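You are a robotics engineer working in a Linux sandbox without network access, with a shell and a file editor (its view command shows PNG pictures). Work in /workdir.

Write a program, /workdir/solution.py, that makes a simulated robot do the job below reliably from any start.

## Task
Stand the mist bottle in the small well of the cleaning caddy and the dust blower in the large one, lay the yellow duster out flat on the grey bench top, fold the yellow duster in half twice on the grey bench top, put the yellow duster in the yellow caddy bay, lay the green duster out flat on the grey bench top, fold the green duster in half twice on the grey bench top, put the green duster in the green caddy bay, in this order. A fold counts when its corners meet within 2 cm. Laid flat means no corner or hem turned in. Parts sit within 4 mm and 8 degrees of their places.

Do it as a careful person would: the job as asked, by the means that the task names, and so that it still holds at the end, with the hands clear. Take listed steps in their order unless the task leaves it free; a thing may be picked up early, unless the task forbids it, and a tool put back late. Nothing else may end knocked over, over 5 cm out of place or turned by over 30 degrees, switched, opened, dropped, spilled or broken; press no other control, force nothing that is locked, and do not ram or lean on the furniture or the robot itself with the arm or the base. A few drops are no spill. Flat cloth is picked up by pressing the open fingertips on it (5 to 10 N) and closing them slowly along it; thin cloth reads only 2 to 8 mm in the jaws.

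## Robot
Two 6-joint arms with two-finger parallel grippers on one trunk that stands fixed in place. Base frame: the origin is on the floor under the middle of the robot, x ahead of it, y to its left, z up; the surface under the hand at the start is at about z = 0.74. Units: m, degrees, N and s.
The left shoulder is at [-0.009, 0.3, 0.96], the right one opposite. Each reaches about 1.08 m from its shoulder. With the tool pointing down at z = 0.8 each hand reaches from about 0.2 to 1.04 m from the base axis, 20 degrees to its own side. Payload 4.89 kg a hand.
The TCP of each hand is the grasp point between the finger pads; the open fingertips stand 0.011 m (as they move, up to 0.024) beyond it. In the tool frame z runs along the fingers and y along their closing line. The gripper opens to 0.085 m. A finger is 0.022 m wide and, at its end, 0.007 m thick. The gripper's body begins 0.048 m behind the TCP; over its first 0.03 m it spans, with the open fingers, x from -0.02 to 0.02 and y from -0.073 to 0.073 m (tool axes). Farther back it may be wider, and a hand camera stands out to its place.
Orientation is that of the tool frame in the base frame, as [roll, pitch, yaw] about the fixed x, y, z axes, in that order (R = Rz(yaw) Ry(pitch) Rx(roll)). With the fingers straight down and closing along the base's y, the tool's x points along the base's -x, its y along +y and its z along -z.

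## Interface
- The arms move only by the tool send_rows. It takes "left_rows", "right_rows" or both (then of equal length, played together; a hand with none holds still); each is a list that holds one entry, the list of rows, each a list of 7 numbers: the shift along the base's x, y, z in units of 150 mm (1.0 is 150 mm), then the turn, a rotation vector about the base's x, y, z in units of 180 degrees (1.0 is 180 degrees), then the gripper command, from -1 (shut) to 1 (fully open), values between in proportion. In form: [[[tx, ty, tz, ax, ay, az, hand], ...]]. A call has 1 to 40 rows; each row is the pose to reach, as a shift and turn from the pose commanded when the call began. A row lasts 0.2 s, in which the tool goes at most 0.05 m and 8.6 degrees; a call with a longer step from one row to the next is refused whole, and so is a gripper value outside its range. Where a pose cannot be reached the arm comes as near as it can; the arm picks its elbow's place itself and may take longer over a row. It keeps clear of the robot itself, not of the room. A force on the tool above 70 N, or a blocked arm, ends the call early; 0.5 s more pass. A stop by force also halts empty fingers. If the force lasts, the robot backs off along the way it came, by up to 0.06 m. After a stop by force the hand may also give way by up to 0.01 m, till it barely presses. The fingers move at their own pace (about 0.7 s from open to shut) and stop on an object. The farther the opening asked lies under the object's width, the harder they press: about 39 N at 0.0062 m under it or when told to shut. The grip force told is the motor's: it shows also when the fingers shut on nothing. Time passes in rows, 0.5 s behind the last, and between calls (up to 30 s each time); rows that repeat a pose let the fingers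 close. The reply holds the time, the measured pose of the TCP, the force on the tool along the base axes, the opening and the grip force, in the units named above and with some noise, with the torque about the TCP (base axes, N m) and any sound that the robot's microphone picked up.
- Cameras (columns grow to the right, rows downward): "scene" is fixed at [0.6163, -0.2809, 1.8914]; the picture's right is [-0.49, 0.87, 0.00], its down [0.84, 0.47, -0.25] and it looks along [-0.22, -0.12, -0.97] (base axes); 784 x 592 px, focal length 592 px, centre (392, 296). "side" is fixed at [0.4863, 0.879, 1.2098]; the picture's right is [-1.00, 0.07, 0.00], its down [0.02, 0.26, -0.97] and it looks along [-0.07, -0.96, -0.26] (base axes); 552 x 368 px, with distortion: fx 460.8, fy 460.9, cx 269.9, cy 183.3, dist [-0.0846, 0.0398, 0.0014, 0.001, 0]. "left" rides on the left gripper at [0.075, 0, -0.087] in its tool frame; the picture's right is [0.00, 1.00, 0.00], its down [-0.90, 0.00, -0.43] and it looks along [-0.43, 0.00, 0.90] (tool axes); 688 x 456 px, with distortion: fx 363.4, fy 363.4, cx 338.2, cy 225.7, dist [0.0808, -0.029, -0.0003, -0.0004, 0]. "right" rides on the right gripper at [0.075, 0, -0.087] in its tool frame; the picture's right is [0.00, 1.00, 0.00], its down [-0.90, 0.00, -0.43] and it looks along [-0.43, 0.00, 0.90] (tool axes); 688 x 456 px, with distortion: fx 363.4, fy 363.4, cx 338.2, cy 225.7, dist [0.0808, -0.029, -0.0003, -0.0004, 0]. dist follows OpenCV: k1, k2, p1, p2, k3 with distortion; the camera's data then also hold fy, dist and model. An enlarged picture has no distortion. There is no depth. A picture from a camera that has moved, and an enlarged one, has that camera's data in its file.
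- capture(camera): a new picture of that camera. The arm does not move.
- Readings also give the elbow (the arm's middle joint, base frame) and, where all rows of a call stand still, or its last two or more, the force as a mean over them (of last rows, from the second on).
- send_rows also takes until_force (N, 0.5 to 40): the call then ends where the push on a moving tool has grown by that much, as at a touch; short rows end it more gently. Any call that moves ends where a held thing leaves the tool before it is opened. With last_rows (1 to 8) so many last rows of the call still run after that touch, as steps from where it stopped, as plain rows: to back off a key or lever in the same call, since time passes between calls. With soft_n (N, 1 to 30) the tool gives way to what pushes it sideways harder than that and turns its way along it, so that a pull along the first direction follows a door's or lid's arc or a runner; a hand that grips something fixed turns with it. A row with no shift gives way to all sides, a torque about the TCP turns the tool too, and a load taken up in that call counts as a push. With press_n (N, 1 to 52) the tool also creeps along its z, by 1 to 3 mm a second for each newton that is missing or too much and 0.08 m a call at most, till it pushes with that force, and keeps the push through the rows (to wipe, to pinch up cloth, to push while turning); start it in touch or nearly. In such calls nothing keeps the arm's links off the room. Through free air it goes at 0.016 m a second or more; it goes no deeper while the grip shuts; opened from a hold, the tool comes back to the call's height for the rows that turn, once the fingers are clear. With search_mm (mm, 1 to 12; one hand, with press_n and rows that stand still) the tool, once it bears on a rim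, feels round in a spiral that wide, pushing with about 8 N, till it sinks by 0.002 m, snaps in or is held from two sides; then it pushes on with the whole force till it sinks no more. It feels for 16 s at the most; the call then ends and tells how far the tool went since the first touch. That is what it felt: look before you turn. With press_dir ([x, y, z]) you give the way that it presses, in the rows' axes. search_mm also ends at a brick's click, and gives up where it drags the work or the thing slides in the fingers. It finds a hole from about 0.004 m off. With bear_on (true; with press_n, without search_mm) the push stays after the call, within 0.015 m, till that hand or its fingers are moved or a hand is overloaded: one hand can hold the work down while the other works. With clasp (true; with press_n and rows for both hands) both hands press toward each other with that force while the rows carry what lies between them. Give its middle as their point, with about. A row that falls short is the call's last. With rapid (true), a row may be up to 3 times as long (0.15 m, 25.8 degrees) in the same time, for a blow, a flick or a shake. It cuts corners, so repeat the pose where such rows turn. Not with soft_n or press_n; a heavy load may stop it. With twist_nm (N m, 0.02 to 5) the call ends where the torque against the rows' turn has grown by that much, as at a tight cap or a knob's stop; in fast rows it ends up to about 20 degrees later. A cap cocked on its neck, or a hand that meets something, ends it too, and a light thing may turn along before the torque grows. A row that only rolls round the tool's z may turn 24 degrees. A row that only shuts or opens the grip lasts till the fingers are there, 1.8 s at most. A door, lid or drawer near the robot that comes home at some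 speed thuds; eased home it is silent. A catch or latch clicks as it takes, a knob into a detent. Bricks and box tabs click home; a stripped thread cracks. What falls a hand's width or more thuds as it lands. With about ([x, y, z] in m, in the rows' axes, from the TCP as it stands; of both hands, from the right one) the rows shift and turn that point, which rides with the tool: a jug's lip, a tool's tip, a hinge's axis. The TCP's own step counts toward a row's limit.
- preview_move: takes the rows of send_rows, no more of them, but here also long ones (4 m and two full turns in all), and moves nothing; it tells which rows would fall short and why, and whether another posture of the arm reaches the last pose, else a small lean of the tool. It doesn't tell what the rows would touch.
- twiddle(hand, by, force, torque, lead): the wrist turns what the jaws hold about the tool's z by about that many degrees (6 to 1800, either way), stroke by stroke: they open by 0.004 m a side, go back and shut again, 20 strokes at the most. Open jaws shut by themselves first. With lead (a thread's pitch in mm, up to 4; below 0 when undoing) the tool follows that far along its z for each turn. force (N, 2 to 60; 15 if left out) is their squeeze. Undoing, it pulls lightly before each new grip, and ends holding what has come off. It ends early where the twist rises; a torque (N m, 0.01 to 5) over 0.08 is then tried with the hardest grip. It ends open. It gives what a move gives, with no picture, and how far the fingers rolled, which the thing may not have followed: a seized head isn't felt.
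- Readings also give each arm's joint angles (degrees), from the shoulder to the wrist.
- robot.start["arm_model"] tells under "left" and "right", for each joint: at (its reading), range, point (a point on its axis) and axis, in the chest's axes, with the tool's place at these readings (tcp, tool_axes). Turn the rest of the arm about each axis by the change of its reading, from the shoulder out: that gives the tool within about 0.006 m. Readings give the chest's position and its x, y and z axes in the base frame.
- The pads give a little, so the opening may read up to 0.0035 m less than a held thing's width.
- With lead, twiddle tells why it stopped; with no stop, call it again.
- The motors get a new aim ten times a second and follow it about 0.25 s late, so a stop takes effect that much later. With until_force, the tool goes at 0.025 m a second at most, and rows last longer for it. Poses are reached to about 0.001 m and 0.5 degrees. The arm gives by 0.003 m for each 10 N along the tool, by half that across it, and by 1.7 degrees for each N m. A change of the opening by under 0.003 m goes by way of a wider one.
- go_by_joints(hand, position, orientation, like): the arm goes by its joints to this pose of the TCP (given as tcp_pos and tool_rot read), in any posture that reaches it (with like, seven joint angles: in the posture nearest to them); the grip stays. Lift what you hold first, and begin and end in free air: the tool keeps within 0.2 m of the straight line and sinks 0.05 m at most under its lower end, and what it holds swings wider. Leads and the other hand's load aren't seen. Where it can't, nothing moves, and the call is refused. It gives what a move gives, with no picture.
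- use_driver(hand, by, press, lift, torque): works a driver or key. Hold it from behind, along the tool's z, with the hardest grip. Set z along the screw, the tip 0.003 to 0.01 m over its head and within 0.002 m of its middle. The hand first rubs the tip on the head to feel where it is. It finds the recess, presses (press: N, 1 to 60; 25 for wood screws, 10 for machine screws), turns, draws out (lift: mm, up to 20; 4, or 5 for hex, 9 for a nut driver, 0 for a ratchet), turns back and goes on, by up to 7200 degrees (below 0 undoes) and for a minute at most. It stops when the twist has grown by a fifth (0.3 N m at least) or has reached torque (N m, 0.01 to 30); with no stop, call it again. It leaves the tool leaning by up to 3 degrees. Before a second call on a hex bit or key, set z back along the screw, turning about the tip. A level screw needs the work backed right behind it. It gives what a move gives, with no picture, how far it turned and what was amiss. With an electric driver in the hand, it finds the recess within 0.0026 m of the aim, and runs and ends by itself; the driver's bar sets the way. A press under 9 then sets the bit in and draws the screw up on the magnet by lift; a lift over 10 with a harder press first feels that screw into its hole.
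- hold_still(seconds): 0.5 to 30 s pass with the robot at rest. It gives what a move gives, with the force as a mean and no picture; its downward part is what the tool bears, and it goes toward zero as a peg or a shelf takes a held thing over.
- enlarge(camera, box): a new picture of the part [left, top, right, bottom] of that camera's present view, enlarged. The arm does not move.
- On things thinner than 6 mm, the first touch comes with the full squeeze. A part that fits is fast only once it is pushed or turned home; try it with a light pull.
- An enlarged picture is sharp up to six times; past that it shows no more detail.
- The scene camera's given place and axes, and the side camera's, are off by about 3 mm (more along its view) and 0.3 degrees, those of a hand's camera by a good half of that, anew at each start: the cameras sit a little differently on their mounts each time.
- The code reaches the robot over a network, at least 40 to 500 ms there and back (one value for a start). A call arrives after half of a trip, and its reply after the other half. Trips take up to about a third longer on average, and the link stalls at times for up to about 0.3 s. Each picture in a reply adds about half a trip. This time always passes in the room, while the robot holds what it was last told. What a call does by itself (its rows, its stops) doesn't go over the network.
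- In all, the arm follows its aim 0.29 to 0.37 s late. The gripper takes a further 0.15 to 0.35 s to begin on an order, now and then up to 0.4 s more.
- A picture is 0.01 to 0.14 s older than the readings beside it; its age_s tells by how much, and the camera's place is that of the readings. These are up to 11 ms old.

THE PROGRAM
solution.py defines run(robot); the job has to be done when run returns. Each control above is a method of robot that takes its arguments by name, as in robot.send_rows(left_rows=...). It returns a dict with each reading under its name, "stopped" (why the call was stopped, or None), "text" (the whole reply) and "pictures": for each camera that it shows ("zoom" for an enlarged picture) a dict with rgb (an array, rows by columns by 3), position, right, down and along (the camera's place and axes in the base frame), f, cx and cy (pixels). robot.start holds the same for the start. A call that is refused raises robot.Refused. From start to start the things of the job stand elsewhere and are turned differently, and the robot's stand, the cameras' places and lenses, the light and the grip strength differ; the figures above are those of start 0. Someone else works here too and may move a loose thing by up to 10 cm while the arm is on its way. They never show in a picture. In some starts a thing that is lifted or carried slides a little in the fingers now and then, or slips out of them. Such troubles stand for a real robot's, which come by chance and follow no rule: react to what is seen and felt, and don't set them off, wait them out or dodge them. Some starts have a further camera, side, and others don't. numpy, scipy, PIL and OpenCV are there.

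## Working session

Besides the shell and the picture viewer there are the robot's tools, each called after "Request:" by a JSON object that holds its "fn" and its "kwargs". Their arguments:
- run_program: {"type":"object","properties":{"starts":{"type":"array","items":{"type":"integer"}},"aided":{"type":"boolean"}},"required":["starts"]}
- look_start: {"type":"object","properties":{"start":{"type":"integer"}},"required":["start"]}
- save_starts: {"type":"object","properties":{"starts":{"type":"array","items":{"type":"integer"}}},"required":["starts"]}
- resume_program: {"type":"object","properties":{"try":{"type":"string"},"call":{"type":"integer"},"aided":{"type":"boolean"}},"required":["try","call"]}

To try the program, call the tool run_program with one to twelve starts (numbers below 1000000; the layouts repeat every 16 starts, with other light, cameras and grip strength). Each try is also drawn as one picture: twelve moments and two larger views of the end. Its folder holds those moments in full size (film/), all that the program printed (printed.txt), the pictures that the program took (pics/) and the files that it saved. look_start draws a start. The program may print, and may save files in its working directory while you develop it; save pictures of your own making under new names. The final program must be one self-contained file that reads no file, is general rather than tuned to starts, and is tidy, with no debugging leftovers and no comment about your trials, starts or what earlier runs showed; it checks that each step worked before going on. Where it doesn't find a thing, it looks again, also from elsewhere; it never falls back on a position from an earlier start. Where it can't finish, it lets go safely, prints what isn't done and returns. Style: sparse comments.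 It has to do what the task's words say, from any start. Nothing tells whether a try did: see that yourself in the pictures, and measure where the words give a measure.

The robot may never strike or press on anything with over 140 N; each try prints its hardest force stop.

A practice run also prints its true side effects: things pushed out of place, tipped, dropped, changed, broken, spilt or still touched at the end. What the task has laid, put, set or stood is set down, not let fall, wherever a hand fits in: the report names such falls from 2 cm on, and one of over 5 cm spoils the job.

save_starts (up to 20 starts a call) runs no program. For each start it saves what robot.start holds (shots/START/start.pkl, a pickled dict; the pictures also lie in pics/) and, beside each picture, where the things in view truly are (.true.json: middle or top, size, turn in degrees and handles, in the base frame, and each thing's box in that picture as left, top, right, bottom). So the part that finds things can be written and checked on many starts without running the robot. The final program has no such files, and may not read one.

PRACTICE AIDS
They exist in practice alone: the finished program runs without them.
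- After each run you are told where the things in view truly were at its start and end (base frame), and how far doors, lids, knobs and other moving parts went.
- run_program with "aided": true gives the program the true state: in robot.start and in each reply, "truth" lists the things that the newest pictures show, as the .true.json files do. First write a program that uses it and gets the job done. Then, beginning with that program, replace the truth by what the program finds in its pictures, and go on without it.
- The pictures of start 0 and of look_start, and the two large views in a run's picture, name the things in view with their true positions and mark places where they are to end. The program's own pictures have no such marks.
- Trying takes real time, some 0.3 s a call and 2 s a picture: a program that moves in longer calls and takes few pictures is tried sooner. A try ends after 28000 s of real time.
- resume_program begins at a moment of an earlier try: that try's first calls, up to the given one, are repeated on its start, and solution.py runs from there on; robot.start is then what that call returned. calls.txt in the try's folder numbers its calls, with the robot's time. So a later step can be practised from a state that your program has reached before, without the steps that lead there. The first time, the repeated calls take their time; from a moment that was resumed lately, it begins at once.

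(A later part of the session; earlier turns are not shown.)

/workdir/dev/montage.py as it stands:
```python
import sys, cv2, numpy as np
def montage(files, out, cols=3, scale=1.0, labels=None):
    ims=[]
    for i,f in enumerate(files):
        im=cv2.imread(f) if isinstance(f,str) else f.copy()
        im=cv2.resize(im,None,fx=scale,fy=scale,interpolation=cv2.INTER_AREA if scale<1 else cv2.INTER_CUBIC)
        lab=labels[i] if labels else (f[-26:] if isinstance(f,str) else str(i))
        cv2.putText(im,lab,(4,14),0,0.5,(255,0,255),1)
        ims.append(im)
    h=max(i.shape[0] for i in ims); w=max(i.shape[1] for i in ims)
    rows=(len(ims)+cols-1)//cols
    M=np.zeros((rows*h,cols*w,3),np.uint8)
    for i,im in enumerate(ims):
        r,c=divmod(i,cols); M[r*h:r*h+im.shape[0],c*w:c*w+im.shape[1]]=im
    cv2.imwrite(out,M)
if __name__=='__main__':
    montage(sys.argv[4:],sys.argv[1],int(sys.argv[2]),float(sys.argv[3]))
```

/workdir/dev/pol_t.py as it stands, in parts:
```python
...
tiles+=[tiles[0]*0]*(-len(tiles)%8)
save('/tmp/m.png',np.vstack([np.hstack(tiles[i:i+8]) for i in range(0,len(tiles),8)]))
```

Request:
{"fn": "run_program", "kwargs": {"starts": [0,3,4,12,13,1,11,15,16,19,20,29], "aided": true}}

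```text
start 0: the program ran to its end; ended at 270 s after 115 calls; force stops 0; side effects: none; picture: runs/014_start0/film.png
truly, at the start (base frame, m): mist bottle middle [0.444, -0.123, 0.8], turned -54.0 degrees; dust blower middle [0.593, -0.365, 0.799], turned -172.0 degrees; yellow duster middle [0.555, -0.772, 0.765]; grey bench top top [0.648, -0.227, 0.74], turned -90.0 degrees; yellow caddy bay top [0.585, -0.192, 0.744], turned -90.0 degrees; green duster middle [0.712, -0.797, 0.762]; green caddy bay top [0.392, -0.192, 0.744], turned -90.0 degrees; cleaning caddy middle [0.488, -0.155, 0.753], turned -90.0 degrees; cloth tub middle [0.644, -0.78, 0.765], turned -99.0 degrees; teal t-shirt middle [0.607, 0.325, 0.774]; wash basket middle [0.51, 0.332, 0.775], turned -90.0 degrees
truly, at the end (base frame, m): mist bottle middle [0.444, -0.123, 0.8], turned -54.0 degrees; dust blower middle [0.593, -0.365, 0.799], turned -172.0 degrees; yellow duster middle [0.795, -0.005, 0.744]; grey bench top top [0.648, -0.227, 0.74], turned -90.0 degrees; yellow caddy bay top [0.585, -0.192, 0.744], turned -90.0 degrees; green duster middle [0.712, -0.797, 0.761]; green caddy bay top [0.392, -0.192, 0.744], turned -90.0 degrees; teal t-shirt middle [0.607, 0.325, 0.774]; wash basket middle [0.51, 0.332, 0.775], turned -90.0 degrees; teal t-shirt middle [0.413, 0.34, 0.774]

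start 3: the program ran to its end; ended at 299 s after 120 calls; force stops 0; side effects: none; picture: runs/014_start3/film.png
truly, at the start (base frame, m): mist bottle middle [0.415, 0.122, 0.758], turned -88.0 degrees; dust blower middle [0.696, -0.403, 0.799], turned -126.0 degrees; yellow duster middle [0.513, -0.762, 0.765]; grey bench top top [0.648, -0.277, 0.74], turned -90.0 degrees; yellow caddy bay top [0.585, -0.242, 0.744], turned -90.0 degrees; green duster middle [0.67, -0.733, 0.762]; green caddy bay top [0.392, -0.242, 0.744], turned -90.0 degrees; cleaning caddy middle [0.488, -0.205, 0.753], turned -90.0 degrees; cloth tub middle [0.599, -0.74, 0.765], turned -80.0 degrees; teal t-shirt middle [0.607, 0.275, 0.774]
truly, at the end (base frame, m): mist bottle middle [0.415, 0.122, 0.758], turned -88.0 degrees; dust blower middle [0.696, -0.403, 0.799], turned -126.0 degrees; yellow duster middle [0.811, -0.041, 0.748]; grey bench top top [0.648, -0.277, 0.74], turned -90.0 degrees; yellow caddy bay top [0.585, -0.242, 0.744], turned -90.0 degrees; green duster middle [0.669, -0.733, 0.761]; green caddy bay top [0.392, -0.242, 0.744], turned -90.0 degrees; teal t-shirt middle [0.591, 0.278, 0.773]; wash basket middle [0.495, 0.288, 0.775], turned -91.0 degrees; teal t-shirt middle [0.398, 0.298, 0.773]

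start 4: the program ran to its end; ended at 240 s after 92 calls; force stops 0; side effects: none; picture: runs/014_start4/film.png
truly, at the start (base frame, m): mist bottle middle [0.456, -0.312, 0.796], turned -171.0 degrees; dust blower middle [0.534, -0.043, 0.811], turned 86.0 degrees; yellow duster middle [0.534, -0.71, 0.765]; grey bench top top [0.648, -0.227, 0.74], turned -90.0 degrees; yellow caddy bay top [0.585, -0.192, 0.744], turned -90.0 degrees; green duster middle [0.689, -0.746, 0.762]; green caddy bay top [0.392, -0.192, 0.744], turned -90.0 degrees; cleaning caddy middle [0.488, -0.155, 0.753], turned -90.0 degrees; cloth tub middle [0.622, -0.724, 0.765], turned -103.0 degrees; teal t-shirt middle [0.607, 0.325, 0.774]
truly, at the end (base frame, m): mist bottle middle [0.456, -0.312, 0.796], turned -171.0 degrees; dust blower middle [0.534, -0.043, 0.811], turned 86.0 degrees; yellow duster middle [0.578, -0.186, 0.753]; grey bench top top [0.648, -0.227, 0.74], turned -90.0 degrees; yellow caddy bay top [0.585, -0.192, 0.744], turned -90.0 degrees; green duster middle [0.689, -0.746, 0.761]; green caddy bay top [0.392, -0.192, 0.744], turned -90.0 degrees; teal t-shirt middle [0.607, 0.325, 0.774]; cleaning caddy middle [0.488, -0.155, 0.753], turned -90.0 degrees; wash basket middle [0.51, 0.332, 0.775], turned -90.0 degrees; teal t-shirt middle [0.413, 0.34, 0.774]

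start 12: the program ran to its end; ended at 395 s after 157 calls; force stops 2, the hardest at 70 N; side effects: none; picture: runs/014_start12/film.png
truly, at the start (base frame, m): mist bottle middle [0.425, 0.108, 0.766], turned -68.0 degrees; dust blower middle [0.509, 0.191, 0.799], turned 46.0 degrees; yellow duster middle [0.595, -0.363, 0.765]; grey bench top top [0.598, -0.077, 0.74], turned -90.0 degrees; yellow caddy bay top [0.534, -0.042, 0.744], turned -90.0 degrees; green duster middle [0.438, -0.389, 0.762]; green caddy bay top [0.341, -0.042, 0.744], turned -90.0 degrees; cleaning caddy middle [0.438, -0.005, 0.753], turned -90.0 degrees; cloth tub middle [0.508, -0.383, 0.765], turned 99.0 degrees
truly, at the end (base frame, m): mist bottle middle [0.425, 0.108, 0.766], turned -68.0 degrees; dust blower middle [0.509, 0.191, 0.799], turned 46.0 degrees; yellow duster middle [0.528, -0.059, 0.755]; grey bench top top [0.598, -0.077, 0.74], turned -90.0 degrees; yellow caddy bay top [0.534, -0.042, 0.744], turned -90.0 degrees; green duster middle [0.438, -0.389, 0.761]; green caddy bay top [0.341, -0.042, 0.744], turned -90.0 degrees; cleaning caddy middle [0.438, -0.005, 0.753], turned -90.0 degrees; teal t-shirt middle [0.557, 0.474, 0.774]; wash basket middle [0.46, 0.482, 0.775], turned -90.0 degrees; teal t-shirt middle [0.363, 0.49, 0.774]; cloth tub middle [0.508, -0.383, 0.765], turned 99.0 degrees

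start 13: the program ran to its end; ended at 260 s after 109 calls; force stops 0; side effects: none; picture: runs/014_start13/film.png
truly, at the start (base frame, m): mist bottle middle [0.449, -0.049, 0.796], turned 102.0 degrees; dust blower middle [0.649, -0.386, 0.799], turned -50.0 degrees; yellow duster middle [0.649, -0.582, 0.765]; grey bench top top [0.648, -0.277, 0.74], turned -90.0 degrees; yellow caddy bay top [0.585, -0.242, 0.744], turned -90.0 degrees; green duster middle [0.492, -0.611, 0.762]; green caddy bay top [0.392, -0.242, 0.744], turned -90.0 degrees; cleaning caddy middle [0.488, -0.205, 0.753], turned -90.0 degrees; cloth tub middle [0.563, -0.604, 0.765], turned 101.0 degrees; teal t-shirt middle [0.607, 0.274, 0.774]; wash basket middle [0.51, 0.282, 0.775], turned -90.0 degrees
truly, at the end (base frame, m): mist bottle middle [0.449, -0.049, 0.796], turned 102.0 degrees; dust blower middle [0.649, -0.386, 0.799], turned -50.0 degrees; yellow duster middle [0.581, -0.256, 0.754]; grey bench top top [0.648, -0.277, 0.74], turned -90.0 degrees; yellow caddy bay top [0.585, -0.242, 0.744], turned -90.0 degrees; green duster middle [0.493, -0.611, 0.761]; green caddy bay top [0.392, -0.242, 0.744], turned -90.0 degrees; teal t-shirt middle [0.607, 0.274, 0.774]; cleaning caddy middle [0.488, -0.205, 0.753], turned -90.0 degrees; wash basket middle [0.51, 0.282, 0.775], turned -90.0 degrees; teal t-shirt middle [0.413, 0.29, 0.774]; cloth tub middle [0.563, -0.604, 0.765], turned 101.0 degrees

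start 1: the program ran to its end; ended at 291 s after 126 calls; force stops 0; side effects: caddy blower is still touched; cloth yellow is still touched; picture: runs/014_start1/film.png
truly, at the start (base frame, m): mist bottle middle [0.609, 0.066, 0.796], turned -149.0 degrees; dust blower middle [0.565, -0.307, 0.799], turned -22.0 degrees; yellow duster middle [0.36, -0.687, 0.765]; grey bench top top [0.598, -0.177, 0.74], turned -90.0 degrees; yellow caddy bay top [0.535, -0.142, 0.744], turned -90.0 degrees; green duster middle [0.517, -0.659, 0.762]; green caddy bay top [0.342, -0.142, 0.744], turned -90.0 degrees; cleaning caddy middle [0.438, -0.105, 0.753], turned -90.0 degrees; cloth tub middle [0.446, -0.666, 0.765], turned -80.0 degrees
truly, at the end (base frame, m): mist bottle middle [0.636, 0.045, 0.758], turned -96.0 degrees; dust blower middle [0.565, -0.307, 0.799], turned -22.0 degrees; yellow duster middle [0.799, 0.009, 0.746]; grey bench top top [0.598, -0.177, 0.74], turned -90.0 degrees; yellow caddy bay top [0.535, -0.142, 0.744], turned -90.0 degrees; green duster middle [0.516, -0.66, 0.761]; green caddy bay top [0.342, -0.142, 0.744], turned -90.0 degrees; cleaning caddy middle [0.438, -0.105, 0.753], turned -90.0 degrees; teal t-shirt middle [0.557, 0.375, 0.774]; wash basket middle [0.46, 0.382, 0.775], turned -90.0 degrees; teal t-shirt middle [0.363, 0.39, 0.774]
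crash, see log

start 11: the program ran to its end; ended at 282 s after 104 calls; force stops 0; side effects: none; picture: runs/014_start11/film.png
truly, at the start (base frame, m): mist bottle middle [0.6, 0.062, 0.796], turned 178.0 degrees; dust blower middle [0.528, 0.019, 0.811], turned 148.0 degrees; yellow duster middle [0.342, -0.656, 0.765]; grey bench top top [0.598, -0.177, 0.74], turned -90.0 degrees; yellow caddy bay top [0.535, -0.142, 0.744], turned -90.0 degrees; green duster middle [0.5, -0.671, 0.762]; green caddy bay top [0.342, -0.142, 0.744], turned -90.0 degrees; cloth tub middle [0.431, -0.658, 0.765], turned -95.0 degrees; cleaning caddy middle [0.438, -0.105, 0.753], turned -90.0 degrees
truly, at the end (base frame, m): mist bottle middle [0.63, 0.051, 0.759], turned -95.0 degrees; dust blower middle [0.528, 0.019, 0.811], turned 148.0 degrees; yellow duster middle [0.772, 0.009, 0.746]; grey bench top top [0.598, -0.177, 0.74], turned -90.0 degrees; yellow caddy bay top [0.535, -0.142, 0.744], turned -90.0 degrees; green duster middle [0.5, -0.671, 0.761]; green caddy bay top [0.342, -0.142, 0.744], turned -90.0 degrees; teal t-shirt middle [0.557, 0.375, 0.774]; wash basket middle [0.46, 0.382, 0.775], turned -90.0 degrees; teal t-shirt middle [0.363, 0.39, 0.774]

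start 15: the program ran to its end; ended at 0 s after 0 calls; force stops 0; side effects: none; picture: runs/014_start15/film.png
truly, at the start (base frame, m): mist bottle middle [0.458, -0.159, 0.8], turned -90.0 degrees; dust blower middle [0.64, 0.056, 0.76], turned -149.0 degrees; yellow duster middle [0.568, -0.743, 0.765]; grey bench top top [0.648, -0.227, 0.74], turned -90.0 degrees; yellow caddy bay top [0.585, -0.192, 0.744], turned -90.0 degrees; green duster middle [0.724, -0.774, 0.762]; green caddy bay top [0.392, -0.192, 0.744], turned -90.0 degrees; cleaning caddy middle [0.488, -0.155, 0.753], turned -90.0 degrees; teal t-shirt middle [0.607, 0.325, 0.774]; wash basket middle [0.51, 0.332, 0.775], turned -90.0 degrees
truly, at the end (base frame, m): mist bottle middle [0.458, -0.159, 0.8], turned -90.0 degrees; dust blower middle [0.64, 0.056, 0.76], turned -149.0 degrees; yellow duster middle [0.568, -0.743, 0.765]; grey bench top top [0.648, -0.227, 0.74], turned -90.0 degrees; yellow caddy bay top [0.585, -0.192, 0.744], turned -90.0 degrees; green duster middle [0.724, -0.774, 0.762]; green caddy bay top [0.392, -0.192, 0.744], turned -90.0 degrees; cleaning caddy middle [0.488, -0.155, 0.753], turned -90.0 degrees; teal t-shirt middle [0.607, 0.325, 0.774]; wash basket middle [0.51, 0.332, 0.775], turned -90.0 degrees
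crash, see log

start 16: the program ran to its end; ended at 234 s after 104 calls; force stops 0; side effects: none; picture: runs/014_start16/film.png
truly, at the start (base frame, m): mist bottle middle [0.444, -0.123, 0.8], turned -54.0 degrees; dust blower middle [0.593, -0.365, 0.799], turned -172.0 degrees; yellow duster middle [0.555, -0.772, 0.765]; grey bench top top [0.648, -0.227, 0.74], turned -90.0 degrees; yellow caddy bay top [0.585, -0.192, 0.744], turned -90.0 degrees; green duster middle [0.712, -0.797, 0.762]; green caddy bay top [0.392, -0.192, 0.744], turned -90.0 degrees; cleaning caddy middle [0.488, -0.155, 0.753], turned -90.0 degrees; teal t-shirt middle [0.607, 0.325, 0.774]; wash basket middle [0.51, 0.332, 0.775], turned -90.0 degrees
truly, at the end (base frame, m): mist bottle middle [0.444, -0.123, 0.8], turned -54.0 degrees; dust blower middle [0.593, -0.365, 0.799], turned -172.0 degrees; yellow duster middle [0.849, -0.006, 0.746]; grey bench top top [0.648, -0.227, 0.74], turned -90.0 degrees; yellow caddy bay top [0.585, -0.192, 0.744], turned -90.0 degrees; green duster middle [0.712, -0.797, 0.761]; green caddy bay top [0.392, -0.192, 0.744], turned -90.0 degrees; teal t-shirt middle [0.607, 0.325, 0.774]; wash basket middle [0.51, 0.332, 0.775], turned -90.0 degrees; teal t-shirt middle [0.413, 0.34, 0.774]

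start 19: the program ran to its end; ended at 280 s after 106 calls; force stops 0; side effects: none; picture: runs/014_start19/film.png
truly, at the start (base frame, m): mist bottle middle [0.415, 0.122, 0.758], turned -88.0 degrees; dust blower middle [0.696, -0.403, 0.799], turned -126.0 degrees; yellow duster middle [0.513, -0.762, 0.765]; grey bench top top [0.648, -0.277, 0.74], turned -90.0 degrees; yellow caddy bay top [0.585, -0.242, 0.744], turned -90.0 degrees; green duster middle [0.67, -0.733, 0.762]; green caddy bay top [0.392, -0.242, 0.744], turned -90.0 degrees; cleaning caddy middle [0.488, -0.205, 0.753], turned -90.0 degrees; cloth tub middle [0.599, -0.74, 0.765], turned -80.0 degrees; teal t-shirt middle [0.607, 0.275, 0.774]; wash basket middle [0.51, 0.282, 0.775], turned -90.0 degrees; teal t-shirt middle [0.413, 0.29, 0.774]
truly, at the end (base frame, m): mist bottle middle [0.415, 0.122, 0.758], turned -88.0 degrees; dust blower middle [0.696, -0.403, 0.799], turned -126.0 degrees; yellow duster middle [0.587, -0.261, 0.753]; grey bench top top [0.648, -0.277, 0.74], turned -90.0 degrees; yellow caddy bay top [0.585, -0.242, 0.744], turned -90.0 degrees; green duster middle [0.669, -0.733, 0.761]; green caddy bay top [0.392, -0.242, 0.744], turned -90.0 degrees; teal t-shirt middle [0.607, 0.275, 0.774]; cleaning caddy middle [0.488, -0.205, 0.753], turned -90.0 degrees; wash basket middle [0.51, 0.282, 0.775], turned -90.0 degrees; teal t-shirt middle [0.413, 0.29, 0.774]

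start 20: the program ran to its end; ended at 286 s after 120 calls; force stops 0; side effects: none; picture: runs/014_start20/film.png
truly, at the start (base frame, m): mist bottle middle [0.456, -0.312, 0.796], turned -171.0 degrees; dust blower middle [0.534, -0.043, 0.811], turned 86.0 degrees; yellow duster middle [0.534, -0.71, 0.765]; grey bench top top [0.648, -0.227, 0.74], turned -90.0 degrees; yellow caddy bay top [0.585, -0.192, 0.744], turned -90.0 degrees; green duster middle [0.689, -0.746, 0.762]; green caddy bay top [0.392, -0.192, 0.744], turned -90.0 degrees; cleaning caddy middle [0.488, -0.155, 0.753], turned -90.0 degrees; cloth tub middle [0.622, -0.724, 0.765], turned -103.0 degrees
truly, at the end (base frame, m): mist bottle middle [0.456, -0.312, 0.796], turned -171.0 degrees; dust blower middle [0.534, -0.043, 0.811], turned 86.0 degrees; yellow duster middle [0.848, -0.07, 0.755]; grey bench top top [0.648, -0.227, 0.74], turned -90.0 degrees; yellow caddy bay top [0.585, -0.192, 0.744], turned -90.0 degrees; green duster middle [0.689, -0.746, 0.761]; green caddy bay top [0.392, -0.192, 0.744], turned -90.0 degrees; teal t-shirt middle [0.607, 0.325, 0.774]; wash basket middle [0.51, 0.332, 0.775], turned -90.0 degrees; teal t-shirt middle [0.413, 0.34, 0.774]

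start 29: the program ran to its end; ended at 210 s after 93 calls; force stops 0; side effects: none; picture: runs/014_start29/film.png
truly, at the start (base frame, m): mist bottle middle [0.449, -0.048, 0.796], turned 102.0 degrees; dust blower middle [0.649, -0.386, 0.799], turned -50.0 degrees; yellow duster middle [0.649, -0.582, 0.765]; grey bench top top [0.648, -0.277, 0.74], turned -90.0 degrees; yellow caddy bay top [0.585, -0.242, 0.744], turned -90.0 degrees; green duster middle [0.493, -0.611, 0.762]; green caddy bay top [0.392, -0.242, 0.744], turned -90.0 degrees; cloth tub middle [0.563, -0.604, 0.765], turned 101.0 degrees; cleaning caddy middle [0.488, -0.205, 0.753], turned -90.0 degrees
truly, at the end (base frame, m): mist bottle middle [0.449, -0.048, 0.796], turned 102.0 degrees; dust blower middle [0.649, -0.386, 0.799], turned -50.0 degrees; yellow duster middle [0.586, -0.25, 0.754]; grey bench top top [0.648, -0.277, 0.74], turned -90.0 degrees; yellow caddy bay top [0.585, -0.242, 0.744], turned -90.0 degrees; green duster middle [0.493, -0.611, 0.761]; green caddy bay top [0.392, -0.242, 0.744], turned -90.0 degrees; teal t-shirt middle [0.607, 0.275, 0.774]; cleaning caddy middle [0.488, -0.205, 0.753], turned -90.0 degrees; wash basket middle [0.51, 0.282, 0.775], turned -90.0 degrees; teal t-shirt middle [0.413, 0.29, 0.774]; cloth tub middle [0.563, -0.604, 0.765], turned 101.0 degrees
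```

```bash
cd /workdir; cat > dev/seq.py <<'E'
import sys,glob,cv2,numpy as np,re
# seq.py run starts|all cols [both] [from:to]   (one row per start, cropped)
run=sys.argv[1]; ds=sorted(glob.glob(f'/workdir/runs/{run}_start*'),key=lambda d:int(re.findall(r'\d+',d)[-1]))
if sys.argv[2]!='all': ds=[f'/workdir/runs/{run}_start{s}' for s in sys.argv[2].split(',')]
cols=int(sys.argv[3]); both='both' in sys.argv; sl=slice(None); w=min(1990//cols,560)
for x in sys.argv[4:]:
    if ':' in x: sl=slice(*[int(v) if v else None for v in x.split(':')])
rows=[]; ims=[]
for d in ds:
    for f in sorted(glob.glob(d+'/L*.png'))[sl]:
        im=cv2.imread(f); W=im.shape[1]//2; c=max(0,(W-580)//2)
        a,b=im[:,c:W-c],im[:,W+c:2*W-c]
        if 'crop' in sys.argv:
            ys,xs=np.nonzero(im[:,W:].max(2)); m=(int((xs.min()+xs.max())/2),int((ys.min()+ys.max())/2)); n=int(max(np.ptp(xs),np.ptp(ys)*580/506))+50
            a,b=[cv2.getRectSubPix(np.ascontiguousarray(x),(n,n*506//580),m) for x in (im[:,:W],im[:,W:])]
        im=np.vstack([a,b]) if both else a
        im=cv2.resize(im,(w,int(w*506/580)*(1+both)),interpolation=cv2.INTER_AREA)
        cv2.putText(im,d.split('start')[1]+' '+f.split('/')[-1][:-4],(4,im.shape[0]-5),0,0.45,(255,255,255),1); ims.append(im)
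    if 'pack' not in sys.argv: ims+=[im*0]*(-len(ims)%cols) if ims else []
ims+=[ims[0]*0]*(-len(ims)%cols)
cv2.imwrite('/tmp/m.png',np.vstack([np.hstack(ims[i:i+cols]) for i in range(0,len(ims),cols)]))
E
python3 dev/seq.py 014 0,3,4,12,13,1,11,16,19,20,29 12; grep -h -A12 CRASH runs/014_start1/log.txt | tail -5; grep -E "MISHAP|TIGHT|stopped" runs/014_*/log.txt | grep -v "c0\]" | cut -c1-260
```

```text
    return self.lay(steps, ahead, tilt)
           ~~~~~~~~^^^^^^^^^^^^^^^^^^^^
  File "/workdir/dev/cloth.py", line 459, in lay
    self.carry(*steps[1:], speed=0.1)
    ~~~~~~~~~~^^^^^^^^^^^^^^^^^^^^^^^
runs/014_start0/log.txt:[72|204|c27] MISHAP the cloth is not in the fingers left [0.7824, 0.077, 1.0909] [179.8, 0.1, 65.1] F[0.1, -1.2, 0.5] w=0.0029 ff=39.0 right [0.7818, -0.0771, 1.0895] [179.9, -0.2, 131.3] F[0.1, 0.3, 0.5] w=0.0007 ff=35.4
runs/014_start0/log.txt:[160|392|c63] MISHAP the cloth is not in the fingers left [0.8196, 0.1227, 0.7653] [179.7, 0.3, -148.5] F[0.0, 2.0, 6.5] w=0.0003 ff=29.9 right [0.8079, -0.08, 0.7655] [-179.9, 0.2, 146.8] F[0.1, 1.8, 6.6] w=0.0024 ff=38.5
runs/014_start0/log.txt:[261|624|c110] MISHAP the cloth is not in the fingers left [0.7506, -0.1024, 0.7674] [-179.9, 24.3, 138.0] F[-1.28, -0.85, 7.73] w=0.0021 ff=38.5 right [0.877, -0.1072, 0.7655] [-179.7, 0.1, -137.0] F[0.43, -0.13, 1.81] w=0.0 ff=30.9
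runs/014_start1/log.txt:[70|207|c26] MISHAP the cloth is not in the fingers left [0.7314, 0.0936, 1.0869] [-179.4, -0.2, 137.0] F[-0.7, 0.2, 0.6] w=0.0005 ff=30.2 right [0.7332, -0.093, 1.0899] [179.7, -0.4, -140.4] F[-0.7, -0.5, 0.5] w=0.0024 ff=30.1
runs/014_start1/log.txt:[291|671|c126]    note: stopped in row 17 (right hand): the arm was blocked (forearm on something outside); the commanded pose is now the measured one
runs/014_start1/log.txt:    raise Mishap(stopped or 'the cloth is not in the fingers')
runs/014_start1/log.txt:cloth.Mishap: stopped in row 17 (right hand): the arm was blocked (forearm on something outside); the commanded pose is now the measured one
runs/014_start11/log.txt:[171|366|c63] MISHAP the cloth is not in the fingers left [0.7328, 0.1107, 1.0894] [-179.6, -0.2, 135.5] F[0.3, 0.3, 0.4] w=0.0 ff=28.9 right [0.7324, -0.1103, 1.0892] [179.5, -0.1, -134.9] F[0.2, 0.1, -0.5] w=0.0018 ff=28.6
runs/014_start11/log.txt:[273|583|c99] MISHAP the cloth is not in the fingers left [0.8387, 0.104, 0.7659] [179.1, 0.2, 139.2] F[0.29, 0.05, 1.89] w=0.0 ff=29.2 right [0.6922, 0.0917, 0.7676] [-179.9, 16.3, -130.2] F[-0.21, -0.04, 1.42] w=0.0026 ff=35.3
runs/014_start12/log.txt:[117|339|c41]    note: stopped in row 8 (left hand): the force on the tool passed its limit at 70 N (the readings are from after the stop); the commanded pose is now the measured one
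runs/014_start12/log.txt:[117|339|c41] MISHAP stopped in row 8 (left hand): the force on the tool passed its limit at 70 N (the readings are from after the stop); the commanded pose is now the measured one left [0.9475, 0.0783, 1.0771] [144.0, 4.0, 36.4] F[-0.
runs/014_start12/log.txt:[120|347|c42]    note: stopped in row 7 (left hand): the force on the tool passed its limit at 70 N (the readings are from after the stop); the commanded pose is now the measured one
runs/014_start16/log.txt:[170|387|c75] MISHAP the cloth is not in the fingers left [0.7835, 0.1203, 1.0914] [180.0, 0.0, -138.1] F[-0.6, -0.2, -0.2] w=0.0007 ff=41.4 right [0.782, -0.1205, 1.0896] [180.0, 0.0, 128.0] F[-0.3, -0.4, 0.9] w=0.002 ff=41.6
runs/014_start16/log.txt:[196|437|c86] MISHAP the cloth is not in the fingers left [0.9102, 0.1287, 0.7662] [179.8, 0.2, 116.1] F[0.16, -0.12, 1.63] w=0.0 ff=33.9 right [0.9134, -0.0849, 0.7664] [-179.6, 8.0, -169.5] F[-0.1, -1.88, 8.45] w=0.0022 ff=42.0
runs/014_start20/log.txt:[70|211|c27] MISHAP the cloth is not in the fingers left [0.7824, 0.0951, 1.0906] [179.9, 0.0, -159.9] F[1.0, -2.9, -0.1] w=0.0026 ff=35.6 right [0.7733, -0.0943, 1.0882] [179.5, 23.9, 177.8] F[0.0, 2.1, -0.6] w=0.0004 ff=35.6
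runs/014_start20/log.txt:[130|346|c51] MISHAP the cloth is not in the fingers left [0.9487, 0.1186, 0.7703] [179.8, 8.6, -177.1] F[0.07, 0.17, 2.22] w=0.0034 ff=35.6 right [0.8744, -0.0321, 0.766] [-179.9, 0.1, 111.3] F[-0.17, -0.1, 0.92] w=0.0 ff=29.5
runs/014_start20/log.txt:[270|662|c113]    note: stopped in row 18 (right hand): the held thing left the tool; the commanded pose is now the measured one
runs/014_start20/log.txt:[270|662|c113] MISHAP stopped in row 18 (right hand): the held thing left the tool; the commanded pose is now the measured one left [0.754, 0.105, 0.7956] [-179.9, 0.4, -139.0] F[0.5, 0.0, 0.3] w=0.0022 ff=35.3 right [0.7558, -0.105, 0
```

View /tmp/m.png

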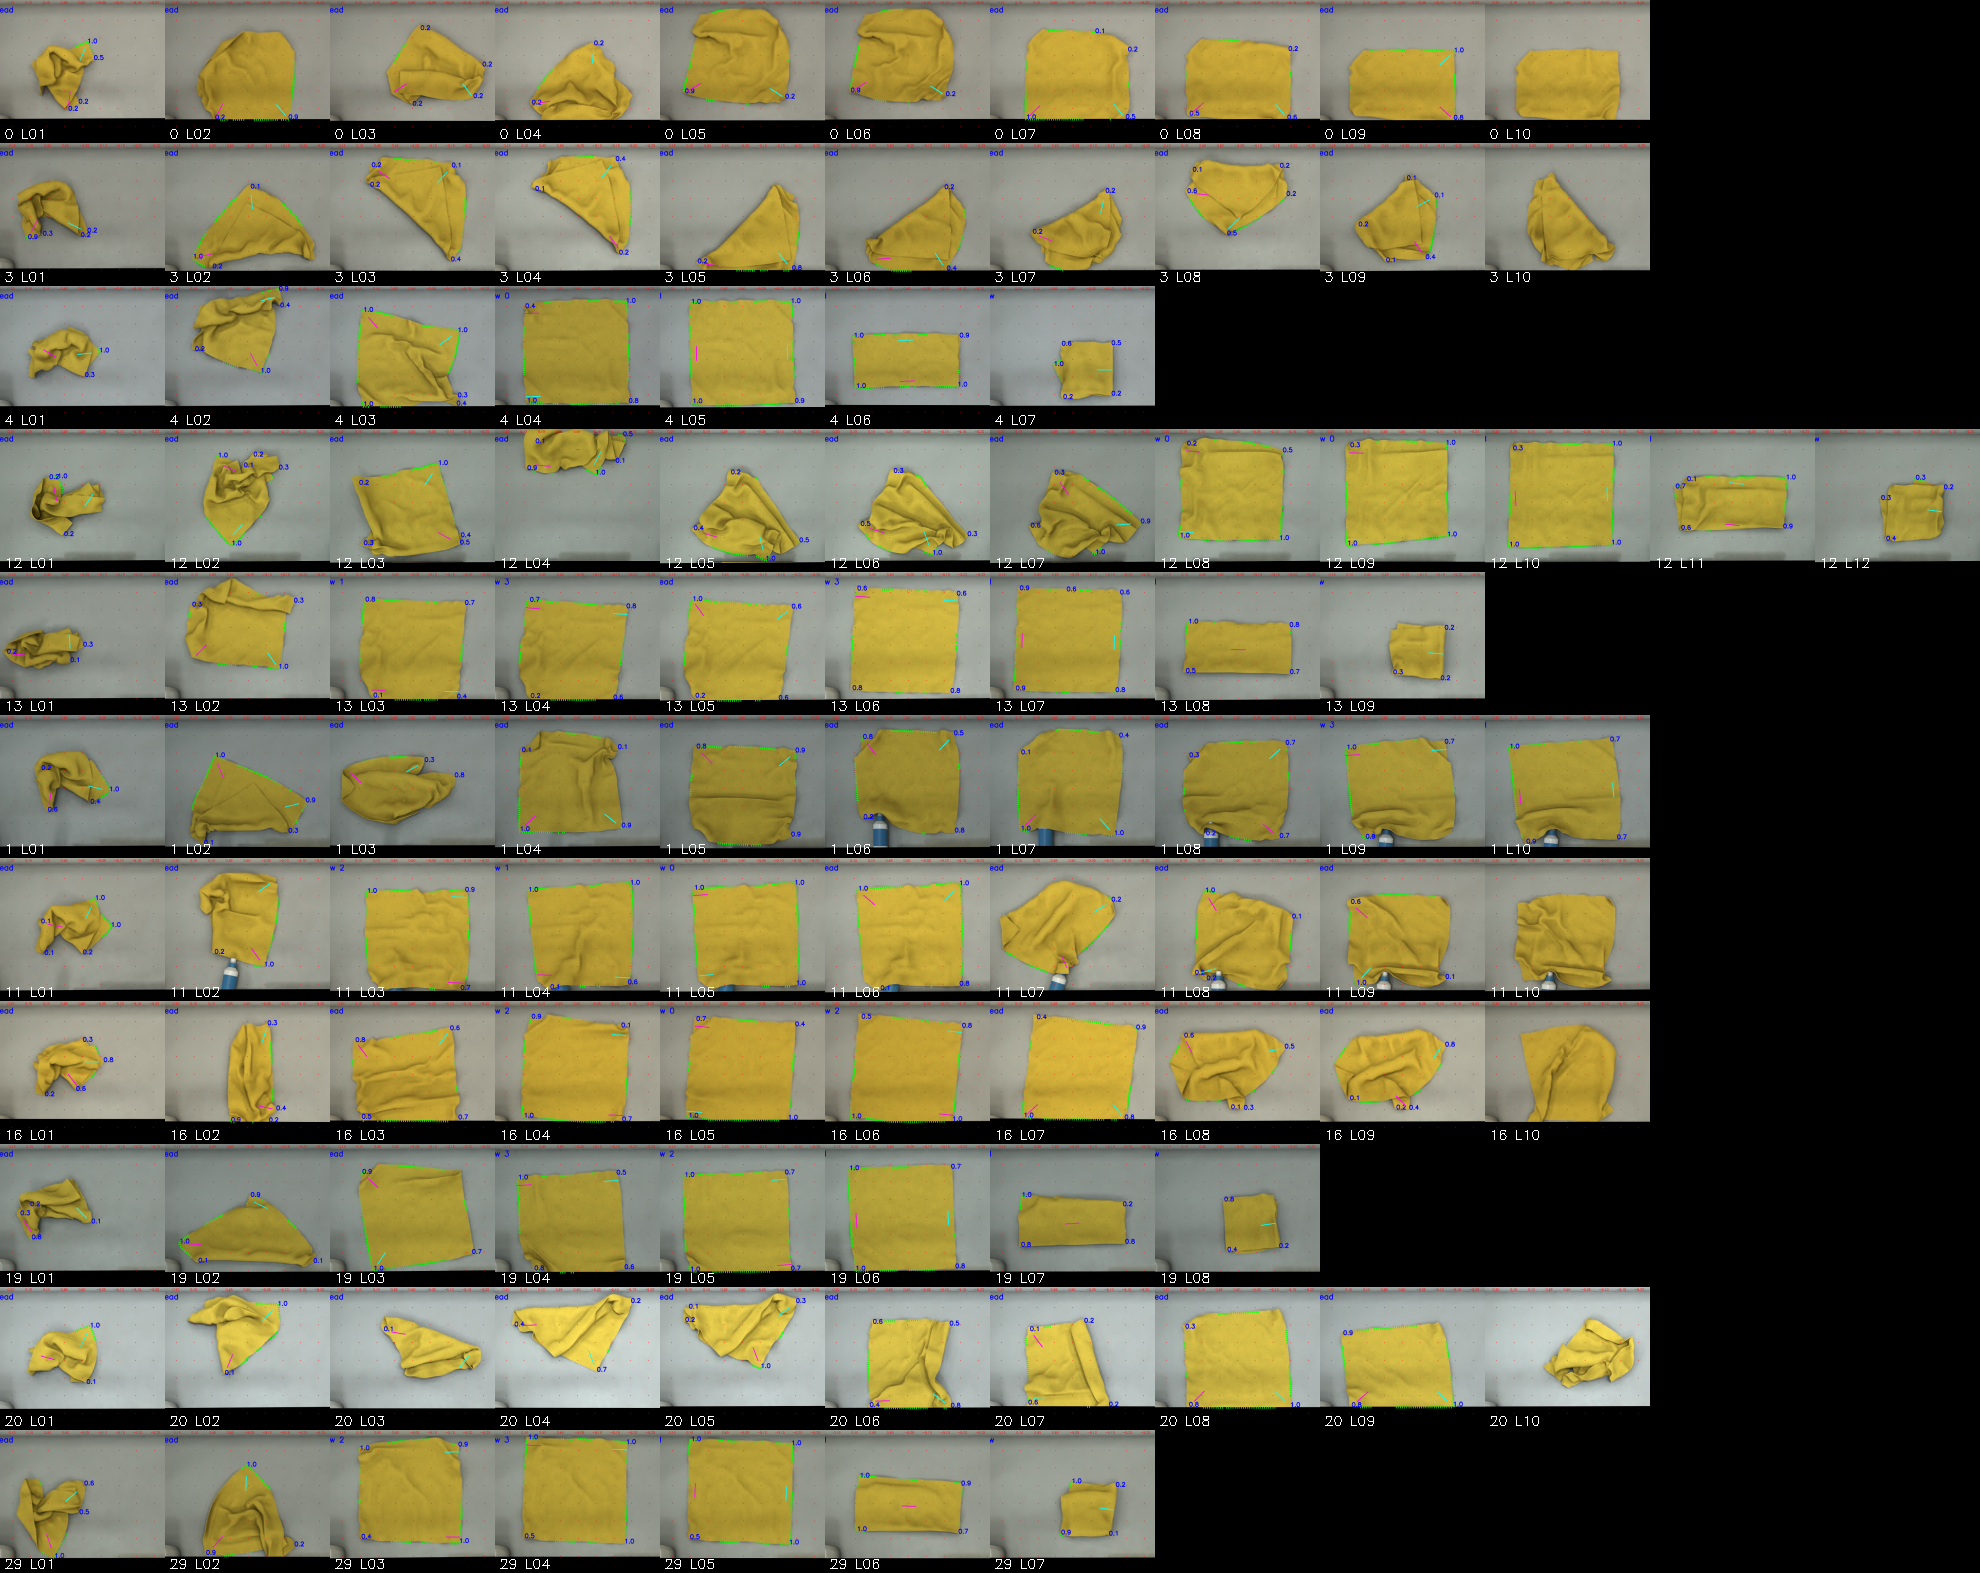

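```bash
cd /workdir; python3 dev/seq.py 014 4,12,13,19,29 5 both -2:-1 crop pack; cp /tmp/m.png /tmp/m1.png; python3 dev/seq.py 014 4,12,13,19,29 5 both -1: crop pack; python3 -c "
import cv2,numpy as np
cv2.imwrite('/tmp/m.png',np.vstack([cv2.imread('/tmp/m1.png'),cv2.imread('/tmp/m.png')]))"; python3 dev/montage.py /tmp/m2.png 5 0.58 runs/014_start{4,12,13,19,29}/P01.png runs/014_start{4,12,13,19,29}/P02.png runs/014_start{4,12,13,19,29}/P03.png runs/014_start{4,12,13,19,29}/B.png; head -qn1 runs/014_start{4,12,13,19,29}/log.txt
```

```text
[0|0|c0] {opening:0.035 foot:0.024 two:True tilt1:40 tilt2:35 limit:1000}
[0|0|c0] {opening:0.05 foot:0.024 two:True tilt1:40 tilt2:0 limit:1000}
[0|0|c0] {opening:0.035 foot:0.015 two:False tilt1:40 tilt2:0 limit:1000}
[0|0|c0] {opening:0.05 foot:0.015 two:False tilt1:40 tilt2:0 limit:1000}
[0|0|c0] {opening:0.05 foot:0.024 two:False tilt1:40 tilt2:35 limit:1000}
```

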